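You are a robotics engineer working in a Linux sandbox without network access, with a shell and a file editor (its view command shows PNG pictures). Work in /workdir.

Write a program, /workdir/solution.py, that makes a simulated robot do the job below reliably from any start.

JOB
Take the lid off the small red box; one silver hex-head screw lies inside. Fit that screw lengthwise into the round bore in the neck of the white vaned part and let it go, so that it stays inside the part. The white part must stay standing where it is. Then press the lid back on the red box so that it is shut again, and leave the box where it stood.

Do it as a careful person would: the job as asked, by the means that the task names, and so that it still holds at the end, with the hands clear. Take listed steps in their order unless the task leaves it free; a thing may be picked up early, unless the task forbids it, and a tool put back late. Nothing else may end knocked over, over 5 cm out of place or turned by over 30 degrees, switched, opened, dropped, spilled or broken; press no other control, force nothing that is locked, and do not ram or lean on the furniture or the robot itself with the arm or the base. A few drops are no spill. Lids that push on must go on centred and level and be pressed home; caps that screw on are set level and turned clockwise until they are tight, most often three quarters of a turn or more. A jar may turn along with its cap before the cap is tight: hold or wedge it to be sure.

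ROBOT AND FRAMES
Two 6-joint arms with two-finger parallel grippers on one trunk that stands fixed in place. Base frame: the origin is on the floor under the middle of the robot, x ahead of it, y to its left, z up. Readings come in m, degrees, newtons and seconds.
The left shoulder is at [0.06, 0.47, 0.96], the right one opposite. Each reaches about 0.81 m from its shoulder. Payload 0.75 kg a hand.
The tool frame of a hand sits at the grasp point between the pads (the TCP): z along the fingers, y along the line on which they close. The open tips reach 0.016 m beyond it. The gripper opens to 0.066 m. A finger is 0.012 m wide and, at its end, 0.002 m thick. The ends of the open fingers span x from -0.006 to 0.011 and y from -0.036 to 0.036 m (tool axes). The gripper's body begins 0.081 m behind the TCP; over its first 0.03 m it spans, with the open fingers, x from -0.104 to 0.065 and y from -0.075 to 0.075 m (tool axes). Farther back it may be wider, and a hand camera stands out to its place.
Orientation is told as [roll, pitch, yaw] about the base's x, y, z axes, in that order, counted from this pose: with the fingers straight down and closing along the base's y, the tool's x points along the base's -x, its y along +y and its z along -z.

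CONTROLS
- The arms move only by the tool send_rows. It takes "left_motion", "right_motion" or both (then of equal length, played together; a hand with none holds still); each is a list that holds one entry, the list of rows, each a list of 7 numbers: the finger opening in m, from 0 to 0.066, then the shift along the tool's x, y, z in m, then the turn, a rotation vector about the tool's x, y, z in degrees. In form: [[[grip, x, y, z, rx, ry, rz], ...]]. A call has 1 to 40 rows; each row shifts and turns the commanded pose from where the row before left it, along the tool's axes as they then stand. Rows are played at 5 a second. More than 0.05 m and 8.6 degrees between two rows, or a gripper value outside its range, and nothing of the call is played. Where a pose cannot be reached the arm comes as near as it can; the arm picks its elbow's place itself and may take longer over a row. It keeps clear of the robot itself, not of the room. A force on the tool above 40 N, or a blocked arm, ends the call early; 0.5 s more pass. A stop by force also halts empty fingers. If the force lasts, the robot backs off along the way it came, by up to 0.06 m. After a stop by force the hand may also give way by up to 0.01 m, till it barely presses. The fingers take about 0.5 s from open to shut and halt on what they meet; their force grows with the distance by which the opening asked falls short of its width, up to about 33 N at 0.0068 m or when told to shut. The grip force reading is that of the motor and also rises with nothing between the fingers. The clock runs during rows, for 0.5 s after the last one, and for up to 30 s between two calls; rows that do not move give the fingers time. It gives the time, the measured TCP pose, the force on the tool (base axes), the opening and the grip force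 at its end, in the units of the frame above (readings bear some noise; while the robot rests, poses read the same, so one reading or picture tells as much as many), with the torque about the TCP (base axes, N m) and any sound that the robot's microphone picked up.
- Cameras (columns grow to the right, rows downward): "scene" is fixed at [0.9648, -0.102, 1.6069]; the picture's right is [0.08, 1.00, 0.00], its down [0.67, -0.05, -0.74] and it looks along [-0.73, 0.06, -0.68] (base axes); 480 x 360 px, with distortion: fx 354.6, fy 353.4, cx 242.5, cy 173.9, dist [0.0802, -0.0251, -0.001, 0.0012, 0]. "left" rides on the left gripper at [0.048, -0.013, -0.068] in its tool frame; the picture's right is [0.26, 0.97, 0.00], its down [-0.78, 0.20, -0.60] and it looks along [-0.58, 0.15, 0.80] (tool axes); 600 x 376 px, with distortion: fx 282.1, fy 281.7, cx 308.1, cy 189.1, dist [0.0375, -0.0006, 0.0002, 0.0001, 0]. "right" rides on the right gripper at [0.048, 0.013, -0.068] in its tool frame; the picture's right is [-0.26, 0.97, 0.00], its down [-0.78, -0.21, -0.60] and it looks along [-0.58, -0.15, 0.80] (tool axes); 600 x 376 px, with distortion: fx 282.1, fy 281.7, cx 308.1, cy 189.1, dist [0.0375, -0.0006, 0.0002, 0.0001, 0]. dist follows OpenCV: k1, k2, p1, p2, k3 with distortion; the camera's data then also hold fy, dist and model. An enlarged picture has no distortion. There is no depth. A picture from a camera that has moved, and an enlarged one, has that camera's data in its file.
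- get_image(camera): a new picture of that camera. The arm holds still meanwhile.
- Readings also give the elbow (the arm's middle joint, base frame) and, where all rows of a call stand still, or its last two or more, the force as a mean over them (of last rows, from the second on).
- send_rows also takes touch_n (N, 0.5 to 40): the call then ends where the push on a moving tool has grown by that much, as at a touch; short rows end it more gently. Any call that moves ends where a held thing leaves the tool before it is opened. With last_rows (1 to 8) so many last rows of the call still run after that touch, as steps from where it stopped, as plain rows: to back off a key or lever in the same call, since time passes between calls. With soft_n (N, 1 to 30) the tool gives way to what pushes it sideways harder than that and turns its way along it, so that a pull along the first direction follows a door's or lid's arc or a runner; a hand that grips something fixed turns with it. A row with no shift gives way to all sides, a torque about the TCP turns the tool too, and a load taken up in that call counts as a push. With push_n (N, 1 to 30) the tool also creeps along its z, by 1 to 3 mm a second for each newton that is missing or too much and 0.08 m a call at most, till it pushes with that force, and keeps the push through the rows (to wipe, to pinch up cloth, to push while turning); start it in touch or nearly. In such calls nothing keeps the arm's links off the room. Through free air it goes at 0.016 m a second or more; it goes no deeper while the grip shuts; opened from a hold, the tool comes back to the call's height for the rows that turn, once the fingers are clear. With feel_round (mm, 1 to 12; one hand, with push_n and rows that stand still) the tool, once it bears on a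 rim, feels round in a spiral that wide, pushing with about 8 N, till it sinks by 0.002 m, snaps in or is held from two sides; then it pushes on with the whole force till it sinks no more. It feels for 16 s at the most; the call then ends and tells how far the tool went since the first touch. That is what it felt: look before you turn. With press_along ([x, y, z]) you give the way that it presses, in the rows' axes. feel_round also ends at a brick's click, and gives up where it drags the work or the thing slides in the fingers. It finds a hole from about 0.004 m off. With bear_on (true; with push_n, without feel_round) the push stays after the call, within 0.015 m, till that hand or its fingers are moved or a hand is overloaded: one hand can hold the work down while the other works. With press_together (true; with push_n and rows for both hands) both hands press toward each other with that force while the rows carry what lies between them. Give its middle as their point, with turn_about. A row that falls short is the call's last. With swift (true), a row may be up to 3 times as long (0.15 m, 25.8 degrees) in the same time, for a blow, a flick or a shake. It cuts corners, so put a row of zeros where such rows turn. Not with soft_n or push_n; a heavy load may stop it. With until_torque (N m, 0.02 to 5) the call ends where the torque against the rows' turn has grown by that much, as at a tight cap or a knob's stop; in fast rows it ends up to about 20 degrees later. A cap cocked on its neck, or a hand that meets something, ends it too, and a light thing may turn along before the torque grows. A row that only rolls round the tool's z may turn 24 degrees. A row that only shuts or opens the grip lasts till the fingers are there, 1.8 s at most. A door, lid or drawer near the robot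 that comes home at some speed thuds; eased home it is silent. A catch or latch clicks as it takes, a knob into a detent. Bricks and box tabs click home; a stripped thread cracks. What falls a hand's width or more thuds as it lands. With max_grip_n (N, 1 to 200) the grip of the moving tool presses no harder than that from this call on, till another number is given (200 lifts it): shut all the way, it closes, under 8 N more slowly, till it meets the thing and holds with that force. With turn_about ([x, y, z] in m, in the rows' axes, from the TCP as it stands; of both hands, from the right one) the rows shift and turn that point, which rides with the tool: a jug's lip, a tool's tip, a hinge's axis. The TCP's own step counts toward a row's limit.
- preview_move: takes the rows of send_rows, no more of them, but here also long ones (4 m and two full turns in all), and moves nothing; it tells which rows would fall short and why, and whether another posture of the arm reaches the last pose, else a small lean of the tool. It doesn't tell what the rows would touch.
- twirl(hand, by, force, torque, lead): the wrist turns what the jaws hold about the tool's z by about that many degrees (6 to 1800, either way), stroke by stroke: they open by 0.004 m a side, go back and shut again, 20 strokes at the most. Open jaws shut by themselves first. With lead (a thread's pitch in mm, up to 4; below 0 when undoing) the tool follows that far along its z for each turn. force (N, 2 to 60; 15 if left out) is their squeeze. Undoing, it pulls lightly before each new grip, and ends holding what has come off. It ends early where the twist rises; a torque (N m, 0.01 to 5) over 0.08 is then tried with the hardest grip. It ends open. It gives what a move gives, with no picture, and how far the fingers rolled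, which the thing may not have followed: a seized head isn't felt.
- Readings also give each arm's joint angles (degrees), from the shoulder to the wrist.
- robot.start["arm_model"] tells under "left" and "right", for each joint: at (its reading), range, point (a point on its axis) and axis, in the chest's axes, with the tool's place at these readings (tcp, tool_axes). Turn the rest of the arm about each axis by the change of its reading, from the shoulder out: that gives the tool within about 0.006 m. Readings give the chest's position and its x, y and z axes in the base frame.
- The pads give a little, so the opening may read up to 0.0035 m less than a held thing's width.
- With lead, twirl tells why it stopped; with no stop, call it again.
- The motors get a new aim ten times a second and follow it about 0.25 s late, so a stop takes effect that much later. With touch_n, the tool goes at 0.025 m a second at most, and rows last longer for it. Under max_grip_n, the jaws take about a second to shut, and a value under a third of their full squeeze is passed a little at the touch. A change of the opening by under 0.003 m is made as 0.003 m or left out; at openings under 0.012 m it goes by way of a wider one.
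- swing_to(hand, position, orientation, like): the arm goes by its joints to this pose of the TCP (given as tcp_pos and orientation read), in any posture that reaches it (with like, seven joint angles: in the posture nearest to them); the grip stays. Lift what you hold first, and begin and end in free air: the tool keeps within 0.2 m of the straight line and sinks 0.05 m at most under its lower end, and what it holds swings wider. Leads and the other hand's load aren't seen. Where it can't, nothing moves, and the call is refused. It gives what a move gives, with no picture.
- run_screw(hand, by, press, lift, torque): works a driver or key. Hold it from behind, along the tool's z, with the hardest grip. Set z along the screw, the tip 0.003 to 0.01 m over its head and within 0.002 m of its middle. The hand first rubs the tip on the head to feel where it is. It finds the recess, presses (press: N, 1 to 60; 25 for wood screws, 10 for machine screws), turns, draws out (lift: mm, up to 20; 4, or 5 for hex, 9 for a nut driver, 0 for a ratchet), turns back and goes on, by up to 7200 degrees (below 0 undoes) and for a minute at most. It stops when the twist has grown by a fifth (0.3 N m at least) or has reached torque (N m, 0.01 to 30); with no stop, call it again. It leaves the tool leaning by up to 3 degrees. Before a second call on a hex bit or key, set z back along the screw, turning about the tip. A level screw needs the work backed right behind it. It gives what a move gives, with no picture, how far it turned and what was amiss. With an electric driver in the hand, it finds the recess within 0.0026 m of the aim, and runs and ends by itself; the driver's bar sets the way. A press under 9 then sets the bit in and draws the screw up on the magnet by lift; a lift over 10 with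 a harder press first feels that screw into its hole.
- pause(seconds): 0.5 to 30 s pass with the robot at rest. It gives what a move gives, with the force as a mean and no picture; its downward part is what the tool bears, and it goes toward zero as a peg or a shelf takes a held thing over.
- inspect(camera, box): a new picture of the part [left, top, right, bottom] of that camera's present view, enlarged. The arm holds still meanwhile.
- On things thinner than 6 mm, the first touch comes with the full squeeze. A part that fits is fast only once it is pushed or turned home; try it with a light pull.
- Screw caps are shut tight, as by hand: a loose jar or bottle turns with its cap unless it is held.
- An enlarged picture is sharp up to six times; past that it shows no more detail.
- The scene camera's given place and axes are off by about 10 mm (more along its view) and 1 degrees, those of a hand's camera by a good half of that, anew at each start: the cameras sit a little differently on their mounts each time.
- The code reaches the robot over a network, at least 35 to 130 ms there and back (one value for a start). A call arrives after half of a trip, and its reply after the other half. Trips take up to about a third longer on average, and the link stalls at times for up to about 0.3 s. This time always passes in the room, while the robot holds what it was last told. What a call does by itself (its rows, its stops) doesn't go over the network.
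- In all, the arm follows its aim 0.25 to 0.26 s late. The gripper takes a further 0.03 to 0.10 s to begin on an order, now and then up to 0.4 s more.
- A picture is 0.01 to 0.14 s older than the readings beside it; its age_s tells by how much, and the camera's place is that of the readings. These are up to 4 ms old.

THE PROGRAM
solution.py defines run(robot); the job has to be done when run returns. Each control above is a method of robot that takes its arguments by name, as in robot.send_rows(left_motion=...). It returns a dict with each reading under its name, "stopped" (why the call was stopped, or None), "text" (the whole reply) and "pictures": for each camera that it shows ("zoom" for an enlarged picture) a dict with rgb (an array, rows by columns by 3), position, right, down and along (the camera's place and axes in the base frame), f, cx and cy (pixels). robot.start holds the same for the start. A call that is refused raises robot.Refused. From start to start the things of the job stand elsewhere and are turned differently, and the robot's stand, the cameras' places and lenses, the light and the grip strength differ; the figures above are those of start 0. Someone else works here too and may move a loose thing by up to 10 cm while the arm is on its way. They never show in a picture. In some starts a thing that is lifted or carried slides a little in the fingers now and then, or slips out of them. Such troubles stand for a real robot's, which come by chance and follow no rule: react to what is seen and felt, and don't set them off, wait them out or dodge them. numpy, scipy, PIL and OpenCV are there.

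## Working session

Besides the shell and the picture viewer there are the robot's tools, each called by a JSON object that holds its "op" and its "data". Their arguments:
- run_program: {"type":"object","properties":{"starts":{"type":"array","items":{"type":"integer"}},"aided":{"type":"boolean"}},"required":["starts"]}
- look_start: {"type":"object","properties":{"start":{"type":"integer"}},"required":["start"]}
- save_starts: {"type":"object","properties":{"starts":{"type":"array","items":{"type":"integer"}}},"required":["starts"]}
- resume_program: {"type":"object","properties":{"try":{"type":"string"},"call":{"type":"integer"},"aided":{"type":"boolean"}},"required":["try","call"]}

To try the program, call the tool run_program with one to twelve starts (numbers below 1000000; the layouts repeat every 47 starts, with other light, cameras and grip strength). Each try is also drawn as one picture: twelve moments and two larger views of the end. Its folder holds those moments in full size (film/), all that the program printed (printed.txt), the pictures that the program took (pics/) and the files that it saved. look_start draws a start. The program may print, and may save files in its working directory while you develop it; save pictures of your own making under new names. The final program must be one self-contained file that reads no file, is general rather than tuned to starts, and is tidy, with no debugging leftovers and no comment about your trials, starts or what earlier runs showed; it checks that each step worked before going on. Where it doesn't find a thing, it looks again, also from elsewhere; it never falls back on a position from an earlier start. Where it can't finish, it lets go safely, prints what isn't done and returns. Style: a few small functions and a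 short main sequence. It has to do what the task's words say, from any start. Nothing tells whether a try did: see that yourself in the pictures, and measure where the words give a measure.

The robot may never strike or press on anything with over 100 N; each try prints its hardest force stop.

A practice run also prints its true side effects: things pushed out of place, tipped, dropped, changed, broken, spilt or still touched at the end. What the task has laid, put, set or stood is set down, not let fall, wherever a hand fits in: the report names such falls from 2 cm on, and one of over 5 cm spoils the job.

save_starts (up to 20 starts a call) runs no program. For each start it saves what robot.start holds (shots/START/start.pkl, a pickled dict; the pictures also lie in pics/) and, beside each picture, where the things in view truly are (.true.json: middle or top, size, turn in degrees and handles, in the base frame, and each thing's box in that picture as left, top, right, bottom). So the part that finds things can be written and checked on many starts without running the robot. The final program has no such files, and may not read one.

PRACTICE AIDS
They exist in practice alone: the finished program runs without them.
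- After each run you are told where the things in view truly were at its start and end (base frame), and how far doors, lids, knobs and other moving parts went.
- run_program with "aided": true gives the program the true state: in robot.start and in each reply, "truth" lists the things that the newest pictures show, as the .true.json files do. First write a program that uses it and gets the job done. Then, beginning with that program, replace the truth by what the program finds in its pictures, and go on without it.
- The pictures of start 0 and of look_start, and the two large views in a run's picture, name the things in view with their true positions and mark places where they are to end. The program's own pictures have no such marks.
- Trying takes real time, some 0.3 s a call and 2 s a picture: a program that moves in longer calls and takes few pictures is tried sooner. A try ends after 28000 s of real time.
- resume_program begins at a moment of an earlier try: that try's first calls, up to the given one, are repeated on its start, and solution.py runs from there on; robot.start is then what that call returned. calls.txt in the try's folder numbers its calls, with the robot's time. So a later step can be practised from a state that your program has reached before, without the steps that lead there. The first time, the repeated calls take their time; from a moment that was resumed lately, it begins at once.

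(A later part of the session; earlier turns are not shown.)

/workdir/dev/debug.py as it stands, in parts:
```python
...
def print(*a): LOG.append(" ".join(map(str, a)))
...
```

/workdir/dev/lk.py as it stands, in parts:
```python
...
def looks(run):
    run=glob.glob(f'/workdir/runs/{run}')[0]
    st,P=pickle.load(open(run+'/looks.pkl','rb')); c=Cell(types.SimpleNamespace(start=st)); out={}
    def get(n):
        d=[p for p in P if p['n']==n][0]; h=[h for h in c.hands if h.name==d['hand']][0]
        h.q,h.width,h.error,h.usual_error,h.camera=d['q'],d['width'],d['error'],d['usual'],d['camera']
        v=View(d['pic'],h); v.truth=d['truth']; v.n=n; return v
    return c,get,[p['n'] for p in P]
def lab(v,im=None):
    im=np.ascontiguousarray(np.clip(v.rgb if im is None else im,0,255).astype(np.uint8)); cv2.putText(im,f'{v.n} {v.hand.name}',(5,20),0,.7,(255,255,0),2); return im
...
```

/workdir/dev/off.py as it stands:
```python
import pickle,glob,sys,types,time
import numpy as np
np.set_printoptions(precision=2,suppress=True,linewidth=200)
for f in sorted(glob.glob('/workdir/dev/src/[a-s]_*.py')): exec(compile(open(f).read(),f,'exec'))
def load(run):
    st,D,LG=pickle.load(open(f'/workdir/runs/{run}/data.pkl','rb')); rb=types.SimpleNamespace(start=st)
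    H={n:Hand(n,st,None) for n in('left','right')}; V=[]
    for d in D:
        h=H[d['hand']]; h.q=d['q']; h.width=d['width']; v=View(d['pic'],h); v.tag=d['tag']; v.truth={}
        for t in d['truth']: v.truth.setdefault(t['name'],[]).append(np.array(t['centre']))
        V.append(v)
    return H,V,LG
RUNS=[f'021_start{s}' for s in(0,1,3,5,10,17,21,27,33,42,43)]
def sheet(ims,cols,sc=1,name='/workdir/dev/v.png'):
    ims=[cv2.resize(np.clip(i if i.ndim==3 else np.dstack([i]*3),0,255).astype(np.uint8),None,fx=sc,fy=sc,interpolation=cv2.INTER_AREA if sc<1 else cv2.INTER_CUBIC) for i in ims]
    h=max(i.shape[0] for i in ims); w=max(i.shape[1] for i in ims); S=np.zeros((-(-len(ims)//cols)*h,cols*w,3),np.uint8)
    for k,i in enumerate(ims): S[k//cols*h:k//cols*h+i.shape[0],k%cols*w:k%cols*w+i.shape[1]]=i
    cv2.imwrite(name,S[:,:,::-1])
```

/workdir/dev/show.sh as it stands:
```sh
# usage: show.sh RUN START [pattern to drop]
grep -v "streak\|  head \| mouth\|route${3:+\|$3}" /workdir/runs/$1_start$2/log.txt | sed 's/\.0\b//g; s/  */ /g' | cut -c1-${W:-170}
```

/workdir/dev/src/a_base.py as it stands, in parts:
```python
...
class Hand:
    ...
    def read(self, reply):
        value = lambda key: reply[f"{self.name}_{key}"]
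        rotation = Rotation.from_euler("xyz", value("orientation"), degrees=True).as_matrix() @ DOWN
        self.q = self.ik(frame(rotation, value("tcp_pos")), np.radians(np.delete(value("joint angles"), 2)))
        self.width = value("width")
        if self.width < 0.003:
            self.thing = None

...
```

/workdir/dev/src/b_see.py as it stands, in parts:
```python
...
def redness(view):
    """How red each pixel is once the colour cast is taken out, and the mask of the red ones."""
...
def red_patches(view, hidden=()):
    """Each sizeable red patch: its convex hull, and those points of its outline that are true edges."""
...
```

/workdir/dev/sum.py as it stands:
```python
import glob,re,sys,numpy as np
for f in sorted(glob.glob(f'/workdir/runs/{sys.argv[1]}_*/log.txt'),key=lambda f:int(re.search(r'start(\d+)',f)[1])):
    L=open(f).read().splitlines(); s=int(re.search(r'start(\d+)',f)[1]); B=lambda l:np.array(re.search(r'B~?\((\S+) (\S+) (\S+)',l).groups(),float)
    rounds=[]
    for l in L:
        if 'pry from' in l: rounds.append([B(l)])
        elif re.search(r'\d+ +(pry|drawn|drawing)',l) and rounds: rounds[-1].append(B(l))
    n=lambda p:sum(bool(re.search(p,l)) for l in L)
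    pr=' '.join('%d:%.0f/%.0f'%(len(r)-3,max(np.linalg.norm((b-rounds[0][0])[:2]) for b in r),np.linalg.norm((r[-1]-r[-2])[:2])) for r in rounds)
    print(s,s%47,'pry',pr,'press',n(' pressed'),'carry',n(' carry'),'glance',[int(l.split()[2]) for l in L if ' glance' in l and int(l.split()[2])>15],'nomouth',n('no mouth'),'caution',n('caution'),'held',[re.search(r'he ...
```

{"op": "run_program", "data": {"starts": [134,135,136,137,138,139,140,141], "aided": true}}

```text
start 134: the program ran to its end; ended at 424 s after 193 calls; force stops 0; side effects: none; picture: runs/125_start134/film.png
truly, at the start (base frame, m): parts box middle [0.48, -0.065, 0.802], turned -90.0 degrees; calibration master middle [0.404, 0.184, 0.86], turned 148.0 degrees; parts box lid middle [0.48, -0.065, 0.835], turned -90.0 degrees; wing nut middle [0.42, 0.285, 0.79], turned -90.0 degrees
truly, at the end (base frame, m): parts box middle [0.479, -0.061, 0.802], turned -90.0 degrees; calibration master middle [0.404, 0.184, 0.86], turned 148.0 degrees
cpu 13 sim 424.4 calls 193 | B(479.0 -61.0 802.0 y-90 t0) L~(479.0 -61.0 835.0 y-90 t0) S~(406.0 187.0 834.0 y45 t94) W(404.0 184.0 860.0 y148 t0)

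start 135: the program ran to its end; ended at 454 s after 247 calls; force stops 0; side effects: none; picture: runs/125_start135/film.png
truly, at the start (base frame, m): parts box middle [0.43, 0.052, 0.802], turned -90.0 degrees; calibration master middle [0.353, 0.188, 0.86], turned 97.0 degrees; data plug middle [0.6, 0.276, 1.226], turned -120.0 degrees; parts box lid middle [0.43, 0.052, 0.835], turned -90.0 degrees; green data cable middle [0.604, 0.341, 1.241]; wing nut middle [0.37, 0.402, 0.79], turned -90.0 degrees; swirler casting middle [0.61, -0.135, 0.86], turned 170.0 degrees; swirler casting middle [0.62, 0.005, 0.86], turned -170.0 degrees
truly, at the end (base frame, m): parts box middle [0.436, 0.06, 0.802], turned -91.0 degrees; calibration master middle [0.353, 0.188, 0.86], turned 97.0 degrees; green data cable middle [0.604, 0.341, 1.241]; wing nut middle [0.37, 0.402, 0.79], turned -90.0 degrees; data plug middle [0.6, 0.276, 1.226], turned -120.0 degrees
truly, parts that move: calibrate key slides from 0 (shut) to 3 (open) mm: -0 at the start, -0 to -0 on the way, -0 at the end
cpu 21 sim 454.3 calls 247 | B(436.0 60.0 802.0 y-91 t0) L~(436.0 60.0 835.0 y89 t0) S~(355.0 187.0 834.0 y-84 t94) W(353.0 188.0 860.0 y97 t0)

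start 136: the program ran to its end; ended at 488 s after 320 calls; force stops 0; side effects: none; picture: runs/125_start136/film.png
truly, at the start (base frame, m): parts box middle [0.43, -0.223, 0.802], turned -90.0 degrees; calibration master middle [0.438, -0.062, 0.86], turned -13.0 degrees; green data cable middle [0.604, 0.341, 1.241]; grey trigger cable middle [0.604, 0.332, 1.27]; data plug middle [0.6, 0.276, 1.226], turned -120.0 degrees; trigger plug middle [0.609, 0.281, 1.268], turned -120.0 degrees; parts box lid middle [0.43, -0.223, 0.835], turned -90.0 degrees; spray can button middle [0.605, 0.665, 0.927], slid to -0.0 (shut 0.0, open 0.004)
truly, at the end (base frame, m): parts box middle [0.429, -0.223, 0.802], turned -90.0 degrees; calibration master middle [0.509, -0.077, 0.86], turned -15.0 degrees; green data cable middle [0.604, 0.341, 1.241]; data plug middle [0.6, 0.276, 1.226], turned -120.0 degrees; parts box lid middle [0.429, -0.223, 0.835], turned -90.0 degrees; grey trigger cable middle [0.604, 0.332, 1.27]; trigger plug middle [0.609, 0.281, 1.268], turned -120.0 degrees; wing nut middle [0.37, 0.127, 0.79], turned -90.0 degrees
truly, parts that move: spray can button slides from 0 (shut) to 4 (open) mm: -0 at the start, -0 to -0 on the way, -0 at the end; camera box data socket slides from 0 (shut) to 0 (open) mm: -0 at the start, -0 to -0 on the way, -0 at the end
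take_lid_off: something has moved beside the white part
cpu 18 sim 488.0 calls 320 | B(429.0 -223.0 802.0 y-90 t0) L(429.0 -223.0 835.0 y-90 t0) S~(507.0 -76.0 834.0 y-150 t94) W(509.0 -77.0 860.0 y-15 t0)

start 137: the program ran to its end; ended at 749 s after 413 calls; force stops 0; side effects: none; picture: runs/125_start137/film.png
truly, at the start (base frame, m): parts box middle [0.43, -0.172, 0.802], turned -90.0 degrees; calibration master middle [0.403, -0.046, 0.86], turned 4.0 degrees; black link cable middle [0.657, 0.439, 1.161]; green data cable middle [0.604, 0.341, 1.241]; grey trigger cable middle [0.604, 0.332, 1.27]; data plug middle [0.6, 0.276, 1.226], turned -120.0 degrees; trigger plug middle [0.609, 0.281, 1.268], turned -120.0 degrees; camera box data socket middle [0.629, 0.259, 1.226], slid to -0.0 (shut 0.0, open 0.0); parts box lid middle [0.43, -0.172, 0.835], turned -90.0 degrees; spray can button middle [0.605, 0.665, 0.927], slid to -0.0 (shut 0.0, open 0.004); camera box trigger socket middle [0.637, 0.265, 1.268], slid to 0.0 (shut 0.0, open 0.0); black scanner lead middle [0.712, 0.497, 0.937]; matting spray can middle [0.605, 0.665, 0.848], turned -90.0 degrees; swirler casting middle [0.61, -0.135, 0.86], turned 170.0 degrees; scanner box middle [0.755, 0.292, 1.23], turned -120.0 degrees; wing nut middle [0.37, 0.178, 0.79], turned -90.0 degrees
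truly, at the end (base frame, m): parts box middle [0.432, -0.172, 0.802], turned -90.0 degrees; calibration master middle [0.403, -0.046, 0.86], turned 4.0 degrees; green data cable middle [0.604, 0.341, 1.241]; data plug middle [0.6, 0.276, 1.226], turned -120.0 degrees; grey trigger cable middle [0.604, 0.332, 1.27]; trigger plug middle [0.609, 0.281, 1.268], turned -120.0 degrees; parts box lid middle [0.432, -0.172, 0.835], turned -90.0 degrees; camera box data socket middle [0.629, 0.259, 1.226], slid to -0.0 (shut 0.0, open 0.0); black link cable middle [0.657, 0.439, 1.161]; wing nut middle [0.37, 0.178, 0.79], turned -90.0 degrees; camera box trigger socket middle [0.637, 0.265, 1.268], slid to 0.0 (shut 0.0, open 0.0)
truly, parts that move: camera box data socket slides from 0 (shut) to 0 (open) mm: -0 at the start, -0 to -0 on the way, -0 at the end; spray can button slides from 0 (shut) to 4 (open) mm: -0 at the start, -0 to -0 on the way, -0 at the end; camera box trigger socket slides from 0 (shut) to 0 (open) mm: 0 at the start, 0 to 0 on the way, 0 at the end
take_lid_off: the box is not where it was
take_lid_off: the box is not where it was
take_lid_off: the box is not where it was
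take_lid_off: the box is not where it was
take_lid_off: the box is not where it was
take_lid_off: the box is not to be seen
take_lid_off: the box is not where it was
Not done: take_lid_off
cpu 86 sim 749.3 calls 413 | B(432.0 -172.0 802.0 y-90 t0) L(432.0 -172.0 835.0 y-90 t0) W(403.0 -46.0 860.0 y4 t0)

start 138: the program ran to its end; ended at 500 s after 256 calls; force stops 0; side effects: none; picture: runs/125_start138/film.png
truly, at the start (base frame, m): parts box middle [0.38, -0.102, 0.802], turned -90.0 degrees; calibration master middle [0.385, 0.061, 0.86], turned -93.0 degrees; parts box lid middle [0.38, -0.102, 0.835], turned -90.0 degrees; swirler casting middle [0.56, -0.085, 0.86], turned 170.0 degrees; wing nut middle [0.32, 0.248, 0.79], turned -90.0 degrees; swirler casting middle [0.57, 0.055, 0.86], turned -170.0 degrees
truly, at the end (base frame, m): parts box middle [0.381, -0.1, 0.802], turned -90.0 degrees; calibration master middle [0.385, 0.061, 0.86], turned -93.0 degrees; wing nut middle [0.32, 0.248, 0.79], turned -90.0 degrees; parts box lid middle [0.381, -0.1, 0.835], turned -90.0 degrees
truly, parts that move: camera box data socket slides from 0 (shut) to 0 (open) mm: -0 at the start, -0 to -0 on the way, -0 at the end; camera box trigger socket slides from 0 (shut) to 0 (open) mm: 0 at the start, 0 to 0 on the way, 0 at the end
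cpu 20 sim 499.9 calls 256 | B(381.0 -100.0 802.0 y-90 t0) L(381.0 -100.0 835.0 y-90 t0) S~(386.0 61.0 834.0 y-88 t94) W(385.0 61.0 860.0 y-93 t0)

start 139: the program ran to its end; ended at 458 s after 249 calls; force stops 0; side effects: none; picture: runs/125_start139/film.png
truly, at the start (base frame, m): parts box middle [0.43, -0.22, 0.802], turned -90.0 degrees; calibration master middle [0.398, 0.034, 0.86], turned 72.0 degrees; green data cable middle [0.604, 0.341, 1.241]; grey trigger cable middle [0.604, 0.332, 1.27]; data plug middle [0.6, 0.276, 1.226], turned -120.0 degrees; trigger plug middle [0.609, 0.281, 1.268], turned -120.0 degrees; parts box lid middle [0.43, -0.22, 0.835], turned -90.0 degrees; spray can button middle [0.605, 0.665, 0.927], slid to -0.0 (shut 0.0, open 0.004); black scanner lead middle [0.712, 0.497, 0.937]; matting spray can middle [0.605, 0.665, 0.848], turned -90.0 degrees; scanner box middle [0.755, 0.291, 1.23], turned -120.0 degrees; swirler casting middle [0.61, -0.135, 0.86], turned 170.0 degrees
truly, at the end (base frame, m): parts box middle [0.435, -0.221, 0.802], turned -90.0 degrees; calibration master middle [0.398, 0.034, 0.86], turned 72.0 degrees; green data cable middle [0.604, 0.341, 1.241]; parts box lid middle [0.435, -0.221, 0.835], turned -90.0 degrees; data plug middle [0.6, 0.276, 1.226], turned -120.0 degrees; grey trigger cable middle [0.604, 0.332, 1.27]; trigger plug middle [0.609, 0.281, 1.268], turned -120.0 degrees; wing nut middle [0.37, 0.13, 0.79], turned -90.0 degrees
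truly, parts that move: spray can button slides from 0 (shut) to 4 (open) mm: -0 at the start, -0 to -0 on the way, -0 at the end
fit_screw: stopped in row 5 (right hand): the held thing left the tool; the commanded pose is now the measured
cpu 15 sim 457.5 calls 249 | B(435.0 -221.0 802.0 y-90 t0) L(435.0 -221.0 835.0 y-90 t0) S~(398.0 33.0 834.0 y-35 t94) W(398.0 34.0 860.0 y72 t0)

start 140: the program ran to its end; ended at 638 s after 295 calls; force stops 0; side effects: none; picture: runs/125_start140/film.png
truly, at the start (base frame, m): parts box middle [0.414, -0.1, 0.802], turned -90.0 degrees; calibration master middle [0.422, 0.069, 0.86], turned 46.0 degrees; data plug middle [0.55, 0.226, 1.226], turned -120.0 degrees; parts box lid middle [0.414, -0.1, 0.835], turned -90.0 degrees; trigger plug middle [0.559, 0.231, 1.268], turned -120.0 degrees; green data cable middle [0.554, 0.291, 1.241]; grey trigger cable middle [0.554, 0.282, 1.27]; wing nut middle [0.354, 0.25, 0.79], turned -90.0 degrees; swirler casting middle [0.56, -0.185, 0.86], turned 170.0 degrees; swirler casting middle [0.57, -0.045, 0.86], turned -170.0 degrees
truly, at the end (base frame, m): parts box middle [0.413, -0.098, 0.802], turned -90.0 degrees; calibration master middle [0.372, 0.07, 0.86], turned 46.0 degrees; green data cable middle [0.554, 0.291, 1.241]; data plug middle [0.55, 0.226, 1.226], turned -120.0 degrees; grey trigger cable middle [0.554, 0.282, 1.27]; wing nut middle [0.354, 0.25, 0.79], turned -90.0 degrees; trigger plug middle [0.559, 0.231, 1.268], turned -120.0 degrees; parts box lid middle [0.413, -0.098, 0.835], turned -90.0 degrees; swirler casting middle [0.561, -0.185, 0.86], turned 170.0 degrees
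truly, parts that move: spray can button slides from 0 (shut) to 4 (open) mm: -0 at the start, -0 to -0 on the way, -0 at the end
take_lid_off: the white part has been moved
put_box_back: the box is not where it was
put_box_back: the box is not where it was
put_box_back: the box is not where it was
put_box_back: the box is not where it was
put_box_back: the box is not where it was
put_box_back: the box is not where it was
put_box_back: the box is not where it was
Not done: put_box_back
cpu 45 sim 637.9 calls 295 | B(413.0 -98.0 802.0 y-90 t0) L(413.0 -98.0 835.0 y-90 t0) S~(369.0 74.0 834.0 y131 t94) W(372.0 70.0 860.0 y46 t0)

start 141: the program ran to its end; ended at 458 s after 215 calls; force stops 0; side effects: none; picture: runs/125_start141/film.png
truly, at the start (base frame, m): parts box middle [0.43, 0.073, 0.802], turned -90.0 degrees; calibration master middle [0.367, 0.327, 0.86], turned 79.0 degrees; green data cable middle [0.604, 0.391, 1.241]; data plug middle [0.6, 0.326, 1.226], turned -120.0 degrees; grey trigger cable middle [0.604, 0.382, 1.27]; trigger plug middle [0.609, 0.331, 1.268], turned -120.0 degrees; camera box data socket middle [0.629, 0.309, 1.226], slid to -0.0 (shut 0.0, open 0.0); black link cable middle [0.657, 0.489, 1.161]; camera box trigger socket middle [0.637, 0.315, 1.268], slid to 0.0 (shut 0.0, open 0.0); wing nut middle [0.37, 0.423, 0.79], turned -90.0 degrees; black scanner lead middle [0.712, 0.547, 0.937]; scanner box middle [0.755, 0.342, 1.23], turned -120.0 degrees
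truly, at the end (base frame, m): parts box middle [0.434, 0.081, 0.802], turned -90.0 degrees; calibration master middle [0.367, 0.327, 0.86], turned 79.0 degrees; data plug middle [0.6, 0.326, 1.226], turned -120.0 degrees; wing nut middle [0.37, 0.423, 0.79], turned -90.0 degrees; green data cable middle [0.604, 0.391, 1.241]; grey trigger cable middle [0.604, 0.382, 1.27]; trigger plug middle [0.609, 0.331, 1.268], turned -120.0 degrees; camera box data socket middle [0.629, 0.309, 1.226], slid to -0.0 (shut 0.0, open 0.0); camera box trigger socket middle [0.637, 0.315, 1.268], slid to 0.0 (shut 0.0, open 0.0); black link cable middle [0.657, 0.489, 1.161]; parts box lid middle [0.434, 0.081, 0.835], turned -89.0 degrees
truly, parts that move: camera box data socket slides from 0 (shut) to 0 (open) mm: -0 at the start, -0 to -0 on the way, -0 at the end; camera box trigger socket slides from 0 (shut) to 0 (open) mm: 0 at the start, 0 to 0 on the way, 0 at the end
fit_screw: stopped in row 6 (left hand): the held thing left the tool; the commanded pose is now the measured 
put_lid_on: the left hand has no clear way
cpu 19 sim 457.8 calls 215 | B(434.0 81.0 802.0 y-90 t0) L(434.0 81.0 835.0 y-89 t0) S~(364.0 325.0 835.0 y-129 t77) W(367.0 327.0 860.0 y79 t0)
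```

```bash
cd /workdir; python3 dev/sum.py 124;  python3 dev/sum.py 125
```

```text
126 32 pry 4:6/1 press 1 carry 2 glance [] nomouth 0 caution 0 held ['[,2.,-1.1,-0.7]'] trouble 0
127 33 pry 5:8/1 press 1 carry 2 glance [] nomouth 0 caution 2 held ['[-0.3,-0.1,-0.4]'] trouble 0
128 34 pry 4:9/0 press 1 carry 2 glance [] nomouth 0 caution 0 held ['[,1.5,0.1,-0.1]'] trouble 0
129 35 pry 4:12/1 press 1 carry 1 glance [] nomouth 0 caution 0 held ['[,-1.4,,0.1,-11.5]'] trouble 0
130 36 pry 7:25/0 press 1 carry 2 glance [] nomouth 0 caution 0 held ['[-2.7,0.1,-1.,]'] trouble 0
131 37 pry 6:19/0 press 1 carry 2 glance [] nomouth 0 caution 0 held ['[0.9,0.1,0.,]'] trouble 0
132 38 pry 2:10/0 press 1 carry 1 glance [] nomouth 0 caution 0 held ['[,0.5,0.,-0.3]'] trouble 0
133 39 pry 8:20/0 press 2 carry 2 glance [] nomouth 0 caution 0 held ['[-0.3,0.2,-3.1]'] trouble 0
134 40 pry 3:12/0 press 1 carry 2 glance [] nomouth 0 caution 0 held ['[,0.1,-0.1,-0.1]'] trouble 0
135 41 pry 2:10/5 press 1 carry 0 glance [] nomouth 0 caution 0 held ['[-0.8,-0.4,-1.,]'] trouble 0
136 42 pry 8:16/0 press 1 carry 3 glance [98] nomouth 0 caution 0 held ['[-1.,-0.1,-1.3]'] trouble 1
137 43 pry  press 0 carry 4 glance [] nomouth 0 caution 0 held [] trouble 7
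138 44 pry 1:6/0 press 1 carry 2 glance [] nomouth 0 caution 0 held ['[-1.,,0.2,-1.8]'] trouble 0
139 45 pry 3:8/0 press 1 carry 2 glance [] nomouth 0 caution 0 held ['[-1.3,-0.1,-8.5]'] trouble 1
140 46 pry 4:6/0 press 1 carry 3 glance [75] nomouth 0 caution 0 held ['[-3.9,0.,-1.,]'] trouble 8
141 0 pry 3:10/0 press 1 carry 0 glance [] nomouth 0 caution 0 held ['[,0.6,0.1,-7.3]'] trouble 2
```

```bash
cd /workdir; W=190 bash dev/show.sh 125 137 | head -80; echo; W=190 bash dev/show.sh 125 140 | tail -45
```

```text
 47 calibrated 8 0.71 [-1.2 0.6 -0.9 1.5 3.9 1.1] [ 0.5 -0.2 0.5 -0.3 -0.5 -1.6]
 47 done survey B(430 -172 802 y-90 t0) L(430 -172 835 y-90 t0) W(403 -46 860 y4 t0)
 47 carry right [-30. -30.] 60
 57 located box right [0.4 1.9] -0.5 [-0. -0.1 -0.1 0.3 0. -0. ] ('off', array([-2.4, 3.2]))
 64 gripped lid 0.0487 B(430 -174 803 y-90 t0) L(430 -174 835 y-90 t0) W(403 -46 860 y4 t0)
 72 plan right [ 74.2 55.7 69.8 67.6 -30.5 -143.4] 70 0
 86 located box right [-0.5 1.5] -0.2 [-0. -0.2 -0.1 0.8 0.1 0. ] ('off', array([-4.2, 3.8]))
 92 gripped lid 0.0487 B(401 -202 803 y-29 t0) L(401 -202 835 y-29 t0) W(403 -46 860 y4 t0)
111 located box left [-18.5 -38.3] 87.5 [ 0.2 -1.1 -0.2 -0.2 -0.1 -3.1] ('off', array([-21.7, -35.4]))
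take_lid_off: the box is not where it was
111 B(400 -202 804 y-29 t0) L(400 -202 837 y-29 t0) W(403 -46 860 y4 t0)
122 done clear_hands B(400 -202 802 y-29 t0) L(400 -202 835 y-29 t0) W(403 -46 860 y4 t0)
122 carry right [0. 0.] 60
134 located box right [19.1 38.2] -87.5 [-0.1 -0.1 -0.1 0.6 -0.1 0. ] ('off', array([-2.6, 2.8]))
take_lid_off: the box is not where it was
134 B(400 -202 802 y-29 t0) L(400 -202 835 y-29 t0) W(403 -46 860 y4 t0)
137 done clear_hands B(400 -202 802 y-29 t0) L(400 -202 835 y-29 t0) W(403 -46 860 y4 t0)
137 plan right [ 74.1 55.3 70.5 66.6 -30.4 -142.5] 70 0
153 located box right [-0.2 -1.4] 0.3 [ 0. -0.2 -0.1 0.1 0.2 0. ] ('off', array([-2.8, 1.4]))
160 gripped lid 0.0487 B(399 -200 803 y-29 t0) L(399 -200 836 y-29 t0) W(403 -46 860 y4 t0)
183 located box left [-28.2 -30. ] 88.8 [ 0. -1.9 0.2 -0.2 2.3 -1.5] ('off', array([-29.9, -32.6]))
take_lid_off: the box is not where it was
183 B(399 -198 804 y-29 t0) L(399 -198 836 y-29 t0) W(403 -46 860 y4 t0)
205 done clear_hands B(398 -199 802 y-29 t0) L(398 -199 835 y-29 t0) W(403 -46 860 y4 t0)
205 carry right [30. 0.] 80
219 located box right [29.3 28.3] -87.8 [-0. -0.3 -0.2 -1.1 0.3 0. ] ('off', array([ 0.4, -3.2]))
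take_lid_off: the box is not where it was
219 B(398 -199 802 y-29 t0) L(398 -199 835 y-29 t0) W(403 -46 860 y4 t0)
222 done clear_hands B(398 -199 802 y-29 t0) L(398 -199 835 y-29 t0) W(403 -46 860 y4 t0)
222 plan right [ 74.6 56.5 67.9 70.8 -31.3 -146. ] 70 0
238 located box right [-3.2 6.1] -1.3 [-0.1 -0.2 -0.1 0.4 0.1 -0. ] ('off', array([-2.8, 2.9]))
243 gripped lid 0.0487 B(398 -198 803 y-29 t0) L(398 -198 836 y-29 t0) W(403 -46 860 y4 t0)
260 located box left [0.6 2.9] 0.9 [ 0. -0.2 0.1 -0.4 0.7 -0.1] ('off', array([-3.3, 4.8]))
take_lid_off: the box is not where it was
260 B(399 -198 804 y-30 t0) L(399 -198 837 y-30 t0) W(403 -46 860 y4 t0)
268 done clear_hands B(399 -199 802 y-30 t0) L(399 -199 835 y-30 t0) W(403 -46 860 y4 t0)
268 plan right [ 74.5 54.7 71.9 66.9 -31.7 -141.9] 70 0
278 located box right [ 0.1 -3.6] -0.6 [ 0. -0.2 -0.1 0.1 0.2 -0. ] ('off', array([-3.1, 2.2]))
283 gripped lid 0.0487 B(399 -198 803 y-30 t0) L(399 -198 836 y-30 t0) W(403 -46 860 y4 t0)
take_lid_off: the box is not to be seen
319 B(399 -198 804 y-30 t1) L(399 -198 837 y-30 t1) W(403 -46 860 y4 t0)
326 done clear_hands B(399 -198 802 y-30 t0) L(399 -198 835 y-30 t0) W(403 -46 860 y4 t0)
326 plan right [ 74.3 55. 71.2 66.7 -31. -142.1] 70 0
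336 located box right [-0.1 1.1] -0.3 [-0. -0.2 -0.1 0.3 0.1 -0. ] ('off', array([-3.3, 2.3]))
342 gripped lid 0.049 B(398 -197 803 y-30 t0) L(398 -197 836 y-30 t0) W(403 -46 860 y4 t0)
362 located box left [-0.2 2.5] 0.9 [ 0. -0.3 0. -0.2 0.8 -0.1] ('off', array([-3.4, 3.8]))
take_lid_off: the box is not where it was
362 B(399 -197 803 y-30 t0) L(399 -197 836 y-30 t0) W(403 -46 860 y4 t0)
370 done clear_hands B(399 -198 802 y-30 t0) L(399 -198 835 y-30 t0) W(403 -46 860 y4 t0)
Not done: take_lid_off
370 done put_lid_on B(399 -198 802 y-30 t0) L(399 -198 835 y-30 t0) W(403 -46 860 y4 t0)
376 located box right [ 0.4 -2.4] -0.8 [ 0. -0.2 -0.1 0.1 0.2 -0. ] ('off', array([-3. , 2.4]))
377 carry right [31.7 26.8] -61
389 located box right [-0.3 1.2] -0.5 [-0. -0.2 -0.1 0.5 0.1 -0. ] ('off', array([-3.3, 3.6]))
394 gripped lid 0.0487 B(398 -197 803 y-30 t0) L(398 -197 835 y-30 t0) W(403 -46 860 y4 t0)
410 located box right [0.8 0.4] 0.4 [-0. -0.2 -0.1 0.3 0.1 0. ] ('off', array([-3.6, 3.6]))
411 done put_box_back B(432 -172 802 y-90 t0) L(432 -172 835 y-90 t0) W(403 -46 860 y4 t0)
413 done clear_hands B(432 -172 802 y-90 t0) L(432 -172 835 y-90 t0) W(403 -46 860 y4 t0)
cpu 86 sim 749.3 calls 413

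178 done fit_screw B(452 -194 802 y-50 t0) L(376 -269 790 y-47 t0) S~(369 74 834 y131 t94) W(372 70 860 y46 t0)
180 shutting right 12
182 located box right [-2.9 0.4] -0.5 [-0. -0.1 0.1 0.1 0.4 0. ] ('off', array([-11. , -1.9]))
184 located lid right [6.7 3.8] 0.8 [-0. -0.1 -0.1 0.2 -0.1 0.1] ('off', array([-8.3, 0.8]))
191 gripped lid 0.049 B(452 -194 802 y-50 t0) L(375 -270 790 y-47 t0) S~(369 74 834 y131 t94) W(372 70 860 y46 t0)
194 held lid [-3.9 0. -1. ] [-0.1 -0.4 0.2] [0.1 0.1 0.2]
197 landed [ 0.4 -0.5 -0.7] B(452 -195 802 y-50 t0) L(453 -195 836 y-50 t0) S~(369
 TEXT 199 heard: snap
199 pressed 14 [-1. -1.5 -2. ] B(451 -196 802 y-50 t0) L(451 -196 835 y-50 t0) S~(369
202 done put_lid_on B(447 -191 802 y-50 t0) L(447 -191 835 y-50 t0) S~(369 74 834 y131 t94) W(372 70 860 y46 t0)
205 located box right [-4.4 5.1] -0.5 [-0.1 -0.2 -0. 0.4 0.3 0.1] ('off', array([-10.4, 0.2]))
206 carry right [-32.7 89.4] -39
208 located box right [-0.6 0. ] 0.1 [-0. -0.2 -0. 0.4 0.4 0.1] ('off', array([-11. , 0.2]))
215 gripped lid 0.049 B(446 -188 803 y-50 t0) L(446 -188 836 y-50 t0) S~(369 74 834 y131 t94) W(372 70 860 y46 t0)
230 located box right [0.7 0.9] 0.2 [-0. -0.1 -0.1 -0.1 0.3 -0. ] ('off', array([-8.4, -2.4]))
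put_box_back: the box is not where it was
230 B(413 -98 802 y-90 t0) L(413 -98 835 y-90 t0) S~(369 74 834 y131 t94) W(372 70 860 y46 t0)
233 done clear_hands B(413 -98 802 y-90 t0) L(413 -98 835 y-90 t0) S~(369 74 834 y131 t94) W(372 70 860 y46 t0)
240 located box right [-0.4 1.1] -0.2 [-0. -0.1 -0.1 0.1 0.2 0. ] ('off', array([-8.8, -1.3]))
put_box_back: the box is not where it was
240 B(413 -98 802 y-90 t0) L(413 -98 835 y-90 t0) S~(369 74 834 y131 t94) W(372 70 860 y46 t0)
243 done clear_hands B(413 -98 802 y-90 t0) L(413 -98 835 y-90 t0) S~(369 74 834 y131 t94) W(372 70 860 y46 t0)
250 located box right [ 1. -0.5] 0.2 [ 0. -0.1 -0.1 -0.1 0.1 -0. ] ('off', array([-7.8, -1.8]))
put_box_back: the box is not where it was
250 B(413 -98 802 y-90 t0) L(413 -98 835 y-90 t0) S~(369 74 834 y131 t94) W(372 70 860 y46 t0)
253 done clear_hands B(413 -98 802 y-90 t0) L(413 -98 835 y-90 t0) S~(369 74 834 y131 t94) W(372 70 860 y46 t0)
260 located box right [-0.1 0.6] -0.2 [-0. -0.1 -0. 0. 0. 0. ] ('off', array([-7.9, -1.2]))
put_box_back: the box is not where it was
260 B(413 -98 802 y-90 t0) L(413 -98 835 y-90 t0) S~(369 74 834 y131 t94) W(372 70 860 y46 t0)
263 done clear_hands B(413 -98 802 y-90 t0) L(413 -98 835 y-90 t0) S~(369 74 834 y131 t94) W(372 70 860 y46 t0)
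270 located box right [-0.4 0.2] -0.1 [-0. -0. -0. 0.1 0. 0. ] ('off', array([-8.3, -1. ]))
put_box_back: the box is not where it was
270 B(413 -98 802 y-90 t0) L(413 -98 835 y-90 t0) S~(369 74 834 y131 t94) W(372 70 860 y46 t0)
273 done clear_hands B(413 -98 802 y-90 t0) L(413 -98 835 y-90 t0) S~(369 74 834 y131 t94) W(372 70 860 y46 t0)
280 located box right [ 0.1 -0.7] 0.2 [ 0. -0.1 -0.1 -0. 0.2 -0. ] ('off', array([-8.2, -1.8]))
put_box_back: the box is not where it was
280 B(413 -98 802 y-90 t0) L(413 -98 835 y-90 t0) S~(369 74 834 y131 t94) W(372 70 860 y46 t0)
283 done clear_hands B(413 -98 802 y-90 t0) L(413 -98 835 y-90 t0) S~(369 74 834 y131 t94) W(372 70 860 y46 t0)
290 located box right [-0.3 -0.1] -0.1 [-0. -0.1 -0.1 -0. 0.2 -0. ] ('off', array([-8.5, -1.9]))
put_box_back: the box is not where it was
290 B(413 -98 802 y-90 t0) L(413 -98 835 y-90 t0) S~(369 74 834 y131 t94) W(372 70 860 y46 t0)
293 done clear_hands B(413 -98 802 y-90 t0) L(413 -98 835 y-90 t0) S~(369 74 834 y131 t94) W(372 70 860 y46 t0)
Not done: put_box_back
295 done clear_hands B(413 -98 802 y-90 t0) L(413 -98 835 y-90 t0) S~(369 74 834 y131 t94) W(372 70 860 y46 t0)
cpu 45 sim 637.9 calls 295
```

```bash
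cd /workdir; W=190 bash dev/show.sh 125 141 | tail -45; cat dev/lk.py dev/p2.py
```

```text
 TEXT 66 heard: pop
 66 pry 9 0 4 [11.1 4.5 4.4] B(436 81 802 y-90 t0) L(433 70 844 y-90 t1) W(367 
 66 drawing back B(436 81 802 y-90 t0) L(433 70 844 y-90 t1) W(367 
 68 drawn back B(436 81 802 y-90 t0) L(432 68 845 y-90 t1) W(367 
 70 settled [ 1.1 -4.2 8.9] B(436 81 802 y-90 t0) L(432 68 845 y-90 t1) W(367 
 71 lifted B(436 81 802 y-90 t0) L(432 68 873 y-90 t1) W(367 327 860 y79 t0)
 85 laid lid [ 80. 140.] B(436 81 802 y-90 t0) L(511 221 790 y-121 t0) S(437 95 793 y-90 t0) W(367 327 860 y79 t0)
 88 done take_lid_off B(436 81 802 y-90 t0) L(510 221 790 y-121 t0) S(437 95 793 y-90 t0) W(367 327 860 y79 t0)
 90 screw True [-0.3 14.3] -1.2 B(436 81 802 y-90 t0) L(510 221 790 y-121 t0) S(437 95 793 y-90 t0) W(367 327 860 y79 t0)
 93 located box left [ 0.9 -1.2] -0.7 [-0. 0.1 0. 0.7 -0.1 -0. ] ('off', array([-5.7, -3.2]))
100 at screw left -0.019153775564385266 0.14 [ 0.6 -1.1 1.1] B(435 82 802 y-90 t0) L(510 221 790 y-121 t0) S(436 96 793 y-90 t0) W(367 327 860 y79 t0)
102 gripped screw 0.0086 B(435 82 802 y-90 t0) L(510 221 790 y-121 t0) S(435 96 793 y-92 t1) W(367 327 860 y79 t0)
 TEXT 103 stopped in row 6 (left hand): the held thing left the tool; the commanded pose is now the measured one
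fit_screw: stopped in row 6 (left hand): the held thing left the tool; the commanded pose is now the measured one
103 B(435 82 802 y-90 t0) L(510 221 790 y-121 t0) S(437 64 793 y-84 t0) W(367 327 860 y79 t0)
107 done clear_hands B(435 82 802 y-90 t0) L(510 221 790 y-121 t0) S(437 64 793 y-84 t0) W(367 327 860 y79 t0)
115 screw True [ 0.9 -17.2] -175.4 B(435 82 802 y-90 t0) L(510 221 790 y-121 t0) S(437 64 793 y-84 t0) W(367 327 860 y79 t0)
118 located box left [2.8 0.8] -0.8 [0. 0. 0.1 0.6 0.3 0. ] ('off', array([-6.9, -2.3]))
123 at screw left -0.012 0 [ 0.8 -0.5 -0.2] B(435 82 802 y-90 t0) L(510 221 790 y-121 t0) S(436 64 793 y-83 t0) W(367 327 860 y79 t0)
125 gripped screw 0.0086 B(435 82 802 y-90 t0) L(510 221 790 y-121 t0) S(435 65 793 y-86 t2) W(367 327 860 y79 t0)
143 over bore B(435 82 802 y-90 t0) L(510 221 790 y-121 t0) S(367 329 983 y-152 t80) W(367 327 860 y79 t0)
145 in bore 0.0086 [-0.2 -0.7 -1.8] B(435 82 802 y-90 t0) L(510 221 790 y-121 t0) S(367 329 949 y-156 t80) W(367 327 860 y79 t0)
147 released 0.0265 B(435 82 802 y-90 t0) L(510 221 790 y-121 t0) S(364 325 835 y-129 t77) W(367 327 860 y79 t0)
148 released 0 B(435 82 802 y-90 t0) L(510 221 790 y-121 t0) S(364 325 835 y-129 t77) W(367 327 860 y79 t0)
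156 clutter [7, 1, 0, 0]
156 done fit_screw B(435 82 802 y-90 t0) L(510 221 790 y-121 t0) S~(364 325 835 y-129 t77) W(367 327 860 y79 t0)
159 shutting left 0
161 located box left [ 2.3 -0.6] 0.3 [ 0. 0.1 0. 0.4 -0. -0. ] ('off', array([-4.6, -2.9]))
put_lid_on: the left hand has no clear way
163 B(435 82 802 y-90 t0) L(510 221 790 y-121 t0) S(364 325 835 y-129 t77) W(367 327 860 y79 t0)
166 done clear_hands B(435 82 802 y-90 t0) L(510 221 790 y-121 t0) S(364 325 835 y-129 t77) W(367 327 860 y79 t0)
166 shutting left 0
170 located box left [-1. -1.] 0.2 [-0. 0. 0. 0.8 0. 0. ] ('off', array([-5.6, -3.9]))
186 located lid left [-0. -0.5] 0 [-0. -0.1 0.1 0.4 0.2 0. ] ('off', array([-3.2, -3.2]))
191 gripped lid 0.0491 B(435 82 802 y-90 t0) L(511 221 790 y-121 t0) S~(364 325 835 y-129 t77) W(367 327 860 y79 t0)
194 held lid [ 0.6 0.1 -7.3] [-0.1 -0. 0.1] [0.1 0.1 0.2]
197 landed [ 0.3 -1.2 -0.6] B(435 81 802 y-90 t0) L(434 81 836 y-90 t0) S~(364 3
 TEXT 198 heard: snap
198 pressed 14 [ 0.3 -0.8 -1.7] B(434 81 802 y-90 t0) L(434 81 835 y-89 t0) S~(364 3
201 done put_lid_on B(434 81 802 y-90 t0) L(434 81 835 y-89 t0) S~(364 325 835 y-129 t77) W(367 327 860 y79 t0)
206 glance 6 t77) W(367 327 860 y79 t0)
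212 located box left [0.1 1.2] 0.1 [ 0. -0.1 0.1 0.3 0.3 0. ] ('off', array([-4.6, -1.7]))
213 done put_box_back B(434 81 802 y-90 t0) L(434 81 835 y-89 t0) S~(364 325 835 y-129 t77) W(367 327 860 y79 t0)
215 done clear_hands B(434 81 802 y-90 t0) L(434 81 835 y-89 t0) S~(364 325 835 y-129 t77) W(367 327 860 y79 t0)
cpu 19 sim 457.8 calls 215
def note(*a): print(*a)
exec(open('/workdir/dev/off.py').read())
def looks(run):
    run=glob.glob(f'/workdir/runs/{run}')[0]
    st,P=pickle.load(open(run+'/looks.pkl','rb')); c=Cell(types.SimpleNamespace(start=st)); out={}
    def get(n):
        d=[p for p in P if p['n']==n][0]; h=[h for h in c.hands if h.name==d['hand']][0]
        h.q,h.width,h.error,h.usual_error,h.camera=d['q'],d['width'],d['error'],d['usual'],d['camera']
        v=View(d['pic'],h); v.truth=d['truth']; v.n=n; return v
    return c,get,[p['n'] for p in P]
def lab(v,im=None):
    im=np.ascontiguousarray(np.clip(v.rgb if im is None else im,0,255).astype(np.uint8)); cv2.putText(im,f'{v.n} {v.hand.name}',(5,20),0,.7,(255,255,0),2); return im
if __name__=='__main__':
    c,get,ns=looks(sys.argv[1]); print(ns)
    sel=[n for n in ns if int(sys.argv[2])<=n<=int(sys.argv[3])]
    sheet([lab(get(n)) for n in sel],3,float(sys.argv[4]) if len(sys.argv)>4 else .75)
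def note(*a): pass
exec(open('/workdir/dev/off.py').read())
sys.path.insert(0,'/workdir/dev'); from lay import things
def fake(s):
    st=pickle.load(open(f'/workdir/shots/{s}/start.pkl','rb')); c=Cell(types.SimpleNamespace(start=st))
    th=things(s)+(things(s+47) if s+47<60 else []); g=lambda n:sorted({tuple(t['centre'][:2]) for t in th if t['name']==n})
    b=g('parts box')[0]; w=g('calibration master')[0]; cs=[x for x in g('swirler casting') if x[0]<.72]
    nom=min((.38,.43,.48),key=lambda x:abs(x-b[0])) if not cs else round(cs[0][0]-.18,2)
    if not cs: cs=[(nom+.18,-.135),(nom+.19,.005)]
    if len(cs)==1 and cs[0][1]>-.05: cs=[(cs[0][0]-.01,cs[0][1]-.14),cs[0]]; nom=cs[0][0]-.18
    c.box=standing(*b); c.mouth=np.r_[w,PART_TOP]; P=BENCH[...,:2]
    tall=np.any([norm(P-x,axis=2)<.055 for x in cs],0)|(P[...,0]>nom+.28)
    right=min(max(cs[0][1]-.215,-.43),b[1]-.1)
    taken=tall|(P[...,0]<nom-.16)|(P[...,1]<right)|(norm(P-w,axis=2)<.06)
    for h in c.hands: h.q=h.posture(home(h))
    c.free,c.tall=[CELL*distance_transform_edt(~m) for m in(taken,tall)]
    return c
if __name__=='__main__':
  for s in map(int,sys.argv[1:]):
    c=fake(s); t=time.time()
    try:
        box=c.box; stand=box if opening_plan(c,box) else working_place(c); A,grip,push,inw=opening_plan(c,stand); c.box=stand
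        ang=lambda p:(round(np.degrees(np.arctan2(p[1,2],p[0,2]))),round(np.degrees(np.arccos(-p[2,2]))))
        A.q=A.posture(lid_on(stand)@grip); spot=first(bare_spots(c,A,grip,stand)); B=c.other(A)
        print(s,box[:2,3],c.mouth[:2],A.name,'lean',ang(grip)[1],'stand',(stand-box)[:2,3],round(yaw_of(stand)),'push',ang(push),round(np.degrees(np.arccos(abs(push[2,0])/np.sqrt(1-push[2,2]**2)*.9999))),np.degrees(B.posture(stand@push)).round(),'spot',(spot-stand)[:2,3],round(yaw_of(spot)),end=' ')
        for h in c.hands: h.q=h.posture(home(h))
        for y in (.005,.018):
            g=screw_plan(c,stand@frame(position=(0,y,FLOOR)),stand)
            if g is not None: h,g=g; p=insertion(c,h,g); d=round(p[2,3],3); print('|',h.name[0],ang(g),round(g[1,3],3),'ins',ang(p),'up' if p[2,0]>0 else 'down',d,end=' ')
            else: print('| NONE',end=' ')
        print(round(time.time()-t,1))
    except Trouble as e: print(s,c.box[:2,3],c.mouth[:2],e,round(time.time()-t,1))
```

```bash
cd /workdir; cat dev/off.py | head -30; python3 dev/lk.py 125_start137 95 112 0.7; cp /tmp/sheet.png /tmp/s1.png 2>/dev/null; ls -t /tmp/*.png | head -3
```

```text
import pickle,glob,sys,types,time
import numpy as np
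np.set_printoptions(precision=2,suppress=True,linewidth=200)
for f in sorted(glob.glob('/workdir/dev/src/[a-s]_*.py')): exec(compile(open(f).read(),f,'exec'))
def load(run):
    st,D,LG=pickle.load(open(f'/workdir/runs/{run}/data.pkl','rb')); rb=types.SimpleNamespace(start=st)
    H={n:Hand(n,st,None) for n in('left','right')}; V=[]
    for d in D:
        h=H[d['hand']]; h.q=d['q']; h.width=d['width']; v=View(d['pic'],h); v.tag=d['tag']; v.truth={}
        for t in d['truth']: v.truth.setdefault(t['name'],[]).append(np.array(t['centre']))
        V.append(v)
    return H,V,LG
RUNS=[f'021_start{s}' for s in(0,1,3,5,10,17,21,27,33,42,43)]
def sheet(ims,cols,sc=1,name='/workdir/dev/v.png'):
    ims=[cv2.resize(np.clip(i if i.ndim==3 else np.dstack([i]*3),0,255).astype(np.uint8),None,fx=sc,fy=sc,interpolation=cv2.INTER_AREA if sc<1 else cv2.INTER_CUBIC) for i in ims]
    h=max(i.shape[0] for i in ims); w=max(i.shape[1] for i in ims); S=np.zeros((-(-len(ims)//cols)*h,cols*w,3),np.uint8)
    for k,i in enumerate(ims): S[k//cols*h:k//cols*h+i.shape[0],k%cols*w:k%cols*w+i.shape[1]]=i
    cv2.imwrite(name,S[:,:,::-1])
[4, 6, 8, 11, 13, 15, 18, 21, 24, 27, 30, 34, 37, 40, 43, 46, 49, 57, 74, 86, 95, 111, 124, 134, 139, 153, 163, 183, 207, 219, 224, 238, 246, 257, 260, 270, 278, 286, 298, 302, 304, 306, 309, 311, 314, 316, 318, 328, 336, 345, 358, 362, 376, 379, 389, 410]
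/tmp/a.png
```

```bash
cd /workdir; cat > /tmp/v1.py <<'EOF'
import sys
exec(open('/workdir/dev/lk.py').read().split("if __name__")[0])
c,get,ns=looks('125_start137'); A=[lab(get(n)) for n in (111,183,257,260,298,358)]
c,get,ns=looks('125_start140'); print(ns); A+=[lab(get(n)) for n in ns if 220<=n<=240]
sheet(A,3,.8)
EOF
python3 /tmp/v1.py
```

```text
[4, 6, 8, 11, 13, 15, 18, 20, 23, 26, 29, 33, 36, 39, 42, 45, 50, 57, 67, 84, 93, 104, 130, 133, 157, 163, 178, 182, 184, 194, 205, 208, 228, 230, 238, 240, 248, 250, 258, 260, 268, 270, 278, 280, 288, 290]
```

View /workdir/dev/v.png

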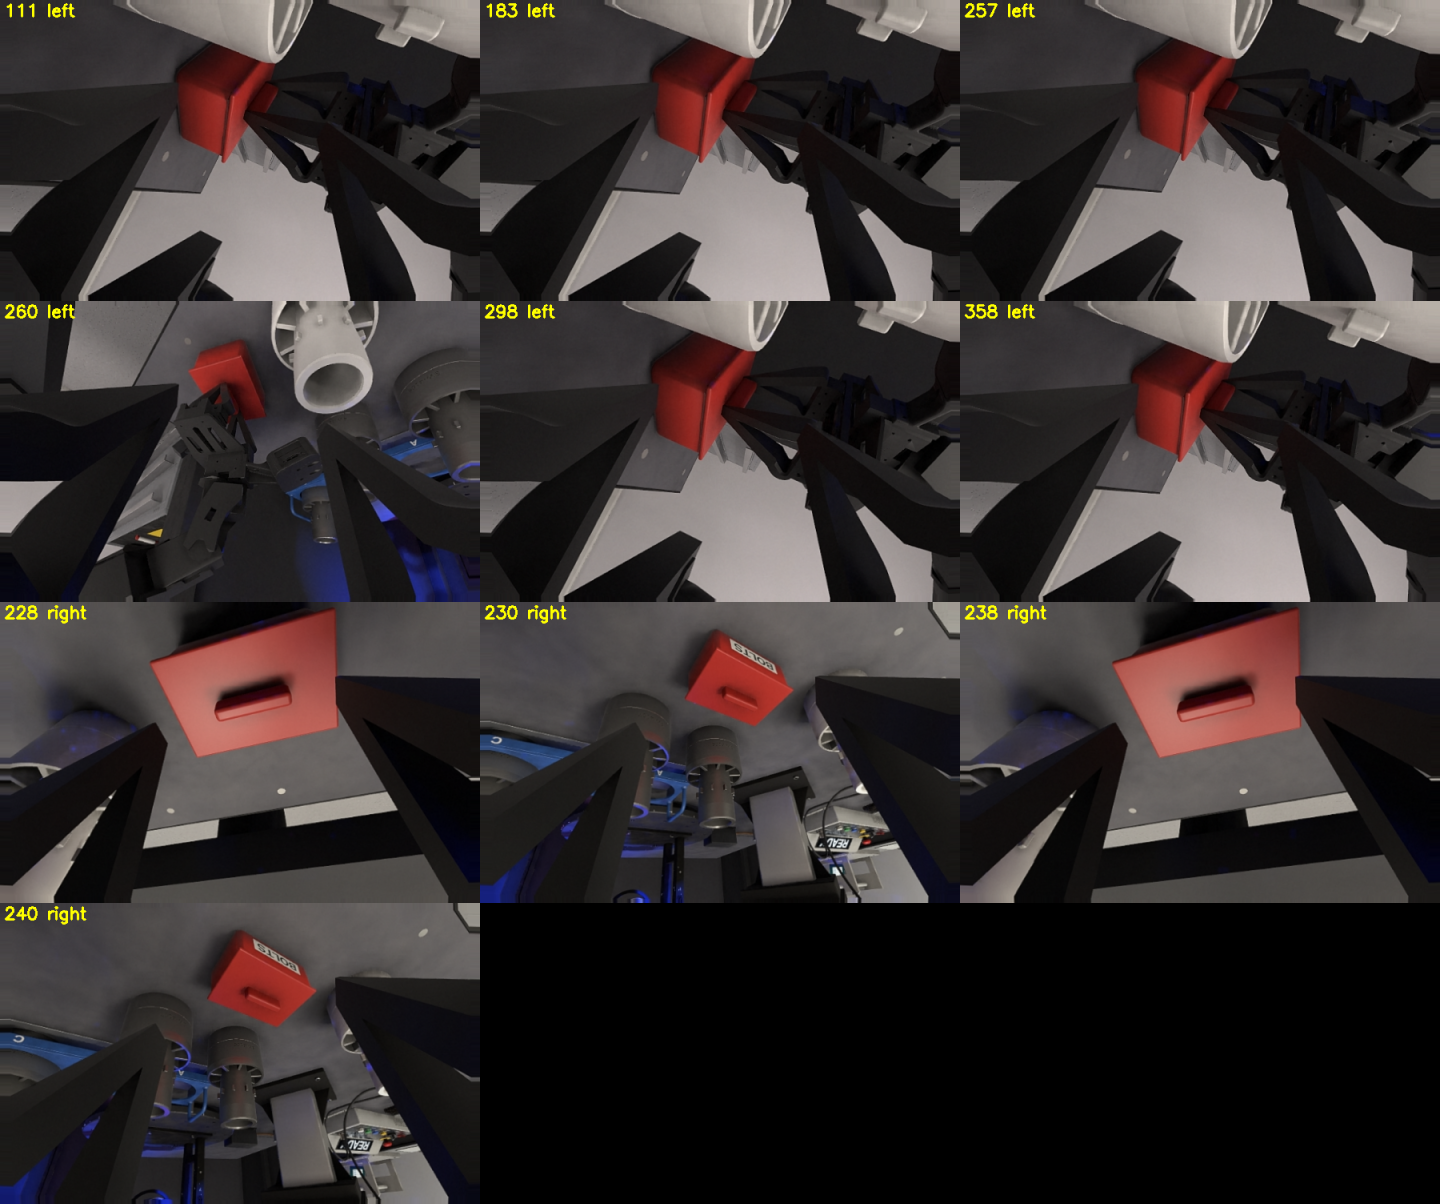

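```bash
cd /workdir; cat > /tmp/v2.py <<'EOF'
import sys
exec(open('/workdir/dev/lk.py').read().split("if __name__")[0])
c,get,ns=looks('125_start140'); A=[]
for n in (228,238,208):
    v=get(n); red,mask=redness(v); print(v.rgb[150:185:6,270].round(), red[150:185:6,270].round())
    im=v.rgb.copy(); im[mask>0]*=[.3,1.5,1]; 
    for h,p in red_patches(v): im[p[:,1].round().astype(int),p[:,0].round().astype(int)]=255
    A.append(lab(v,im))
sheet(A,3,.9)
EOF
python3 /tmp/v2.py
```

```text
[[198. 124. 114.]
 [204. 127. 116.]
 [203. 124. 114.]
 [203. 123. 112.]
 [202. 120. 110.]
 [202. 119. 109.]] [66. 69. 70. 72. 74. 75.]
[[194. 121. 111.]
 [198. 122. 113.]
 [198. 121. 110.]
 [200. 120. 109.]
 [200. 118. 107.]
 [198. 117. 106.]] [65. 68. 69. 72. 73. 74.]
[[ 96.  20.  18.]
 [125.  32.  27.]
 [131.  35.  28.]
 [131.  34.  26.]
 [129.  33.  26.]
 [126.  32.  26.]] [72. 86. 90. 91. 90. 87.]
```

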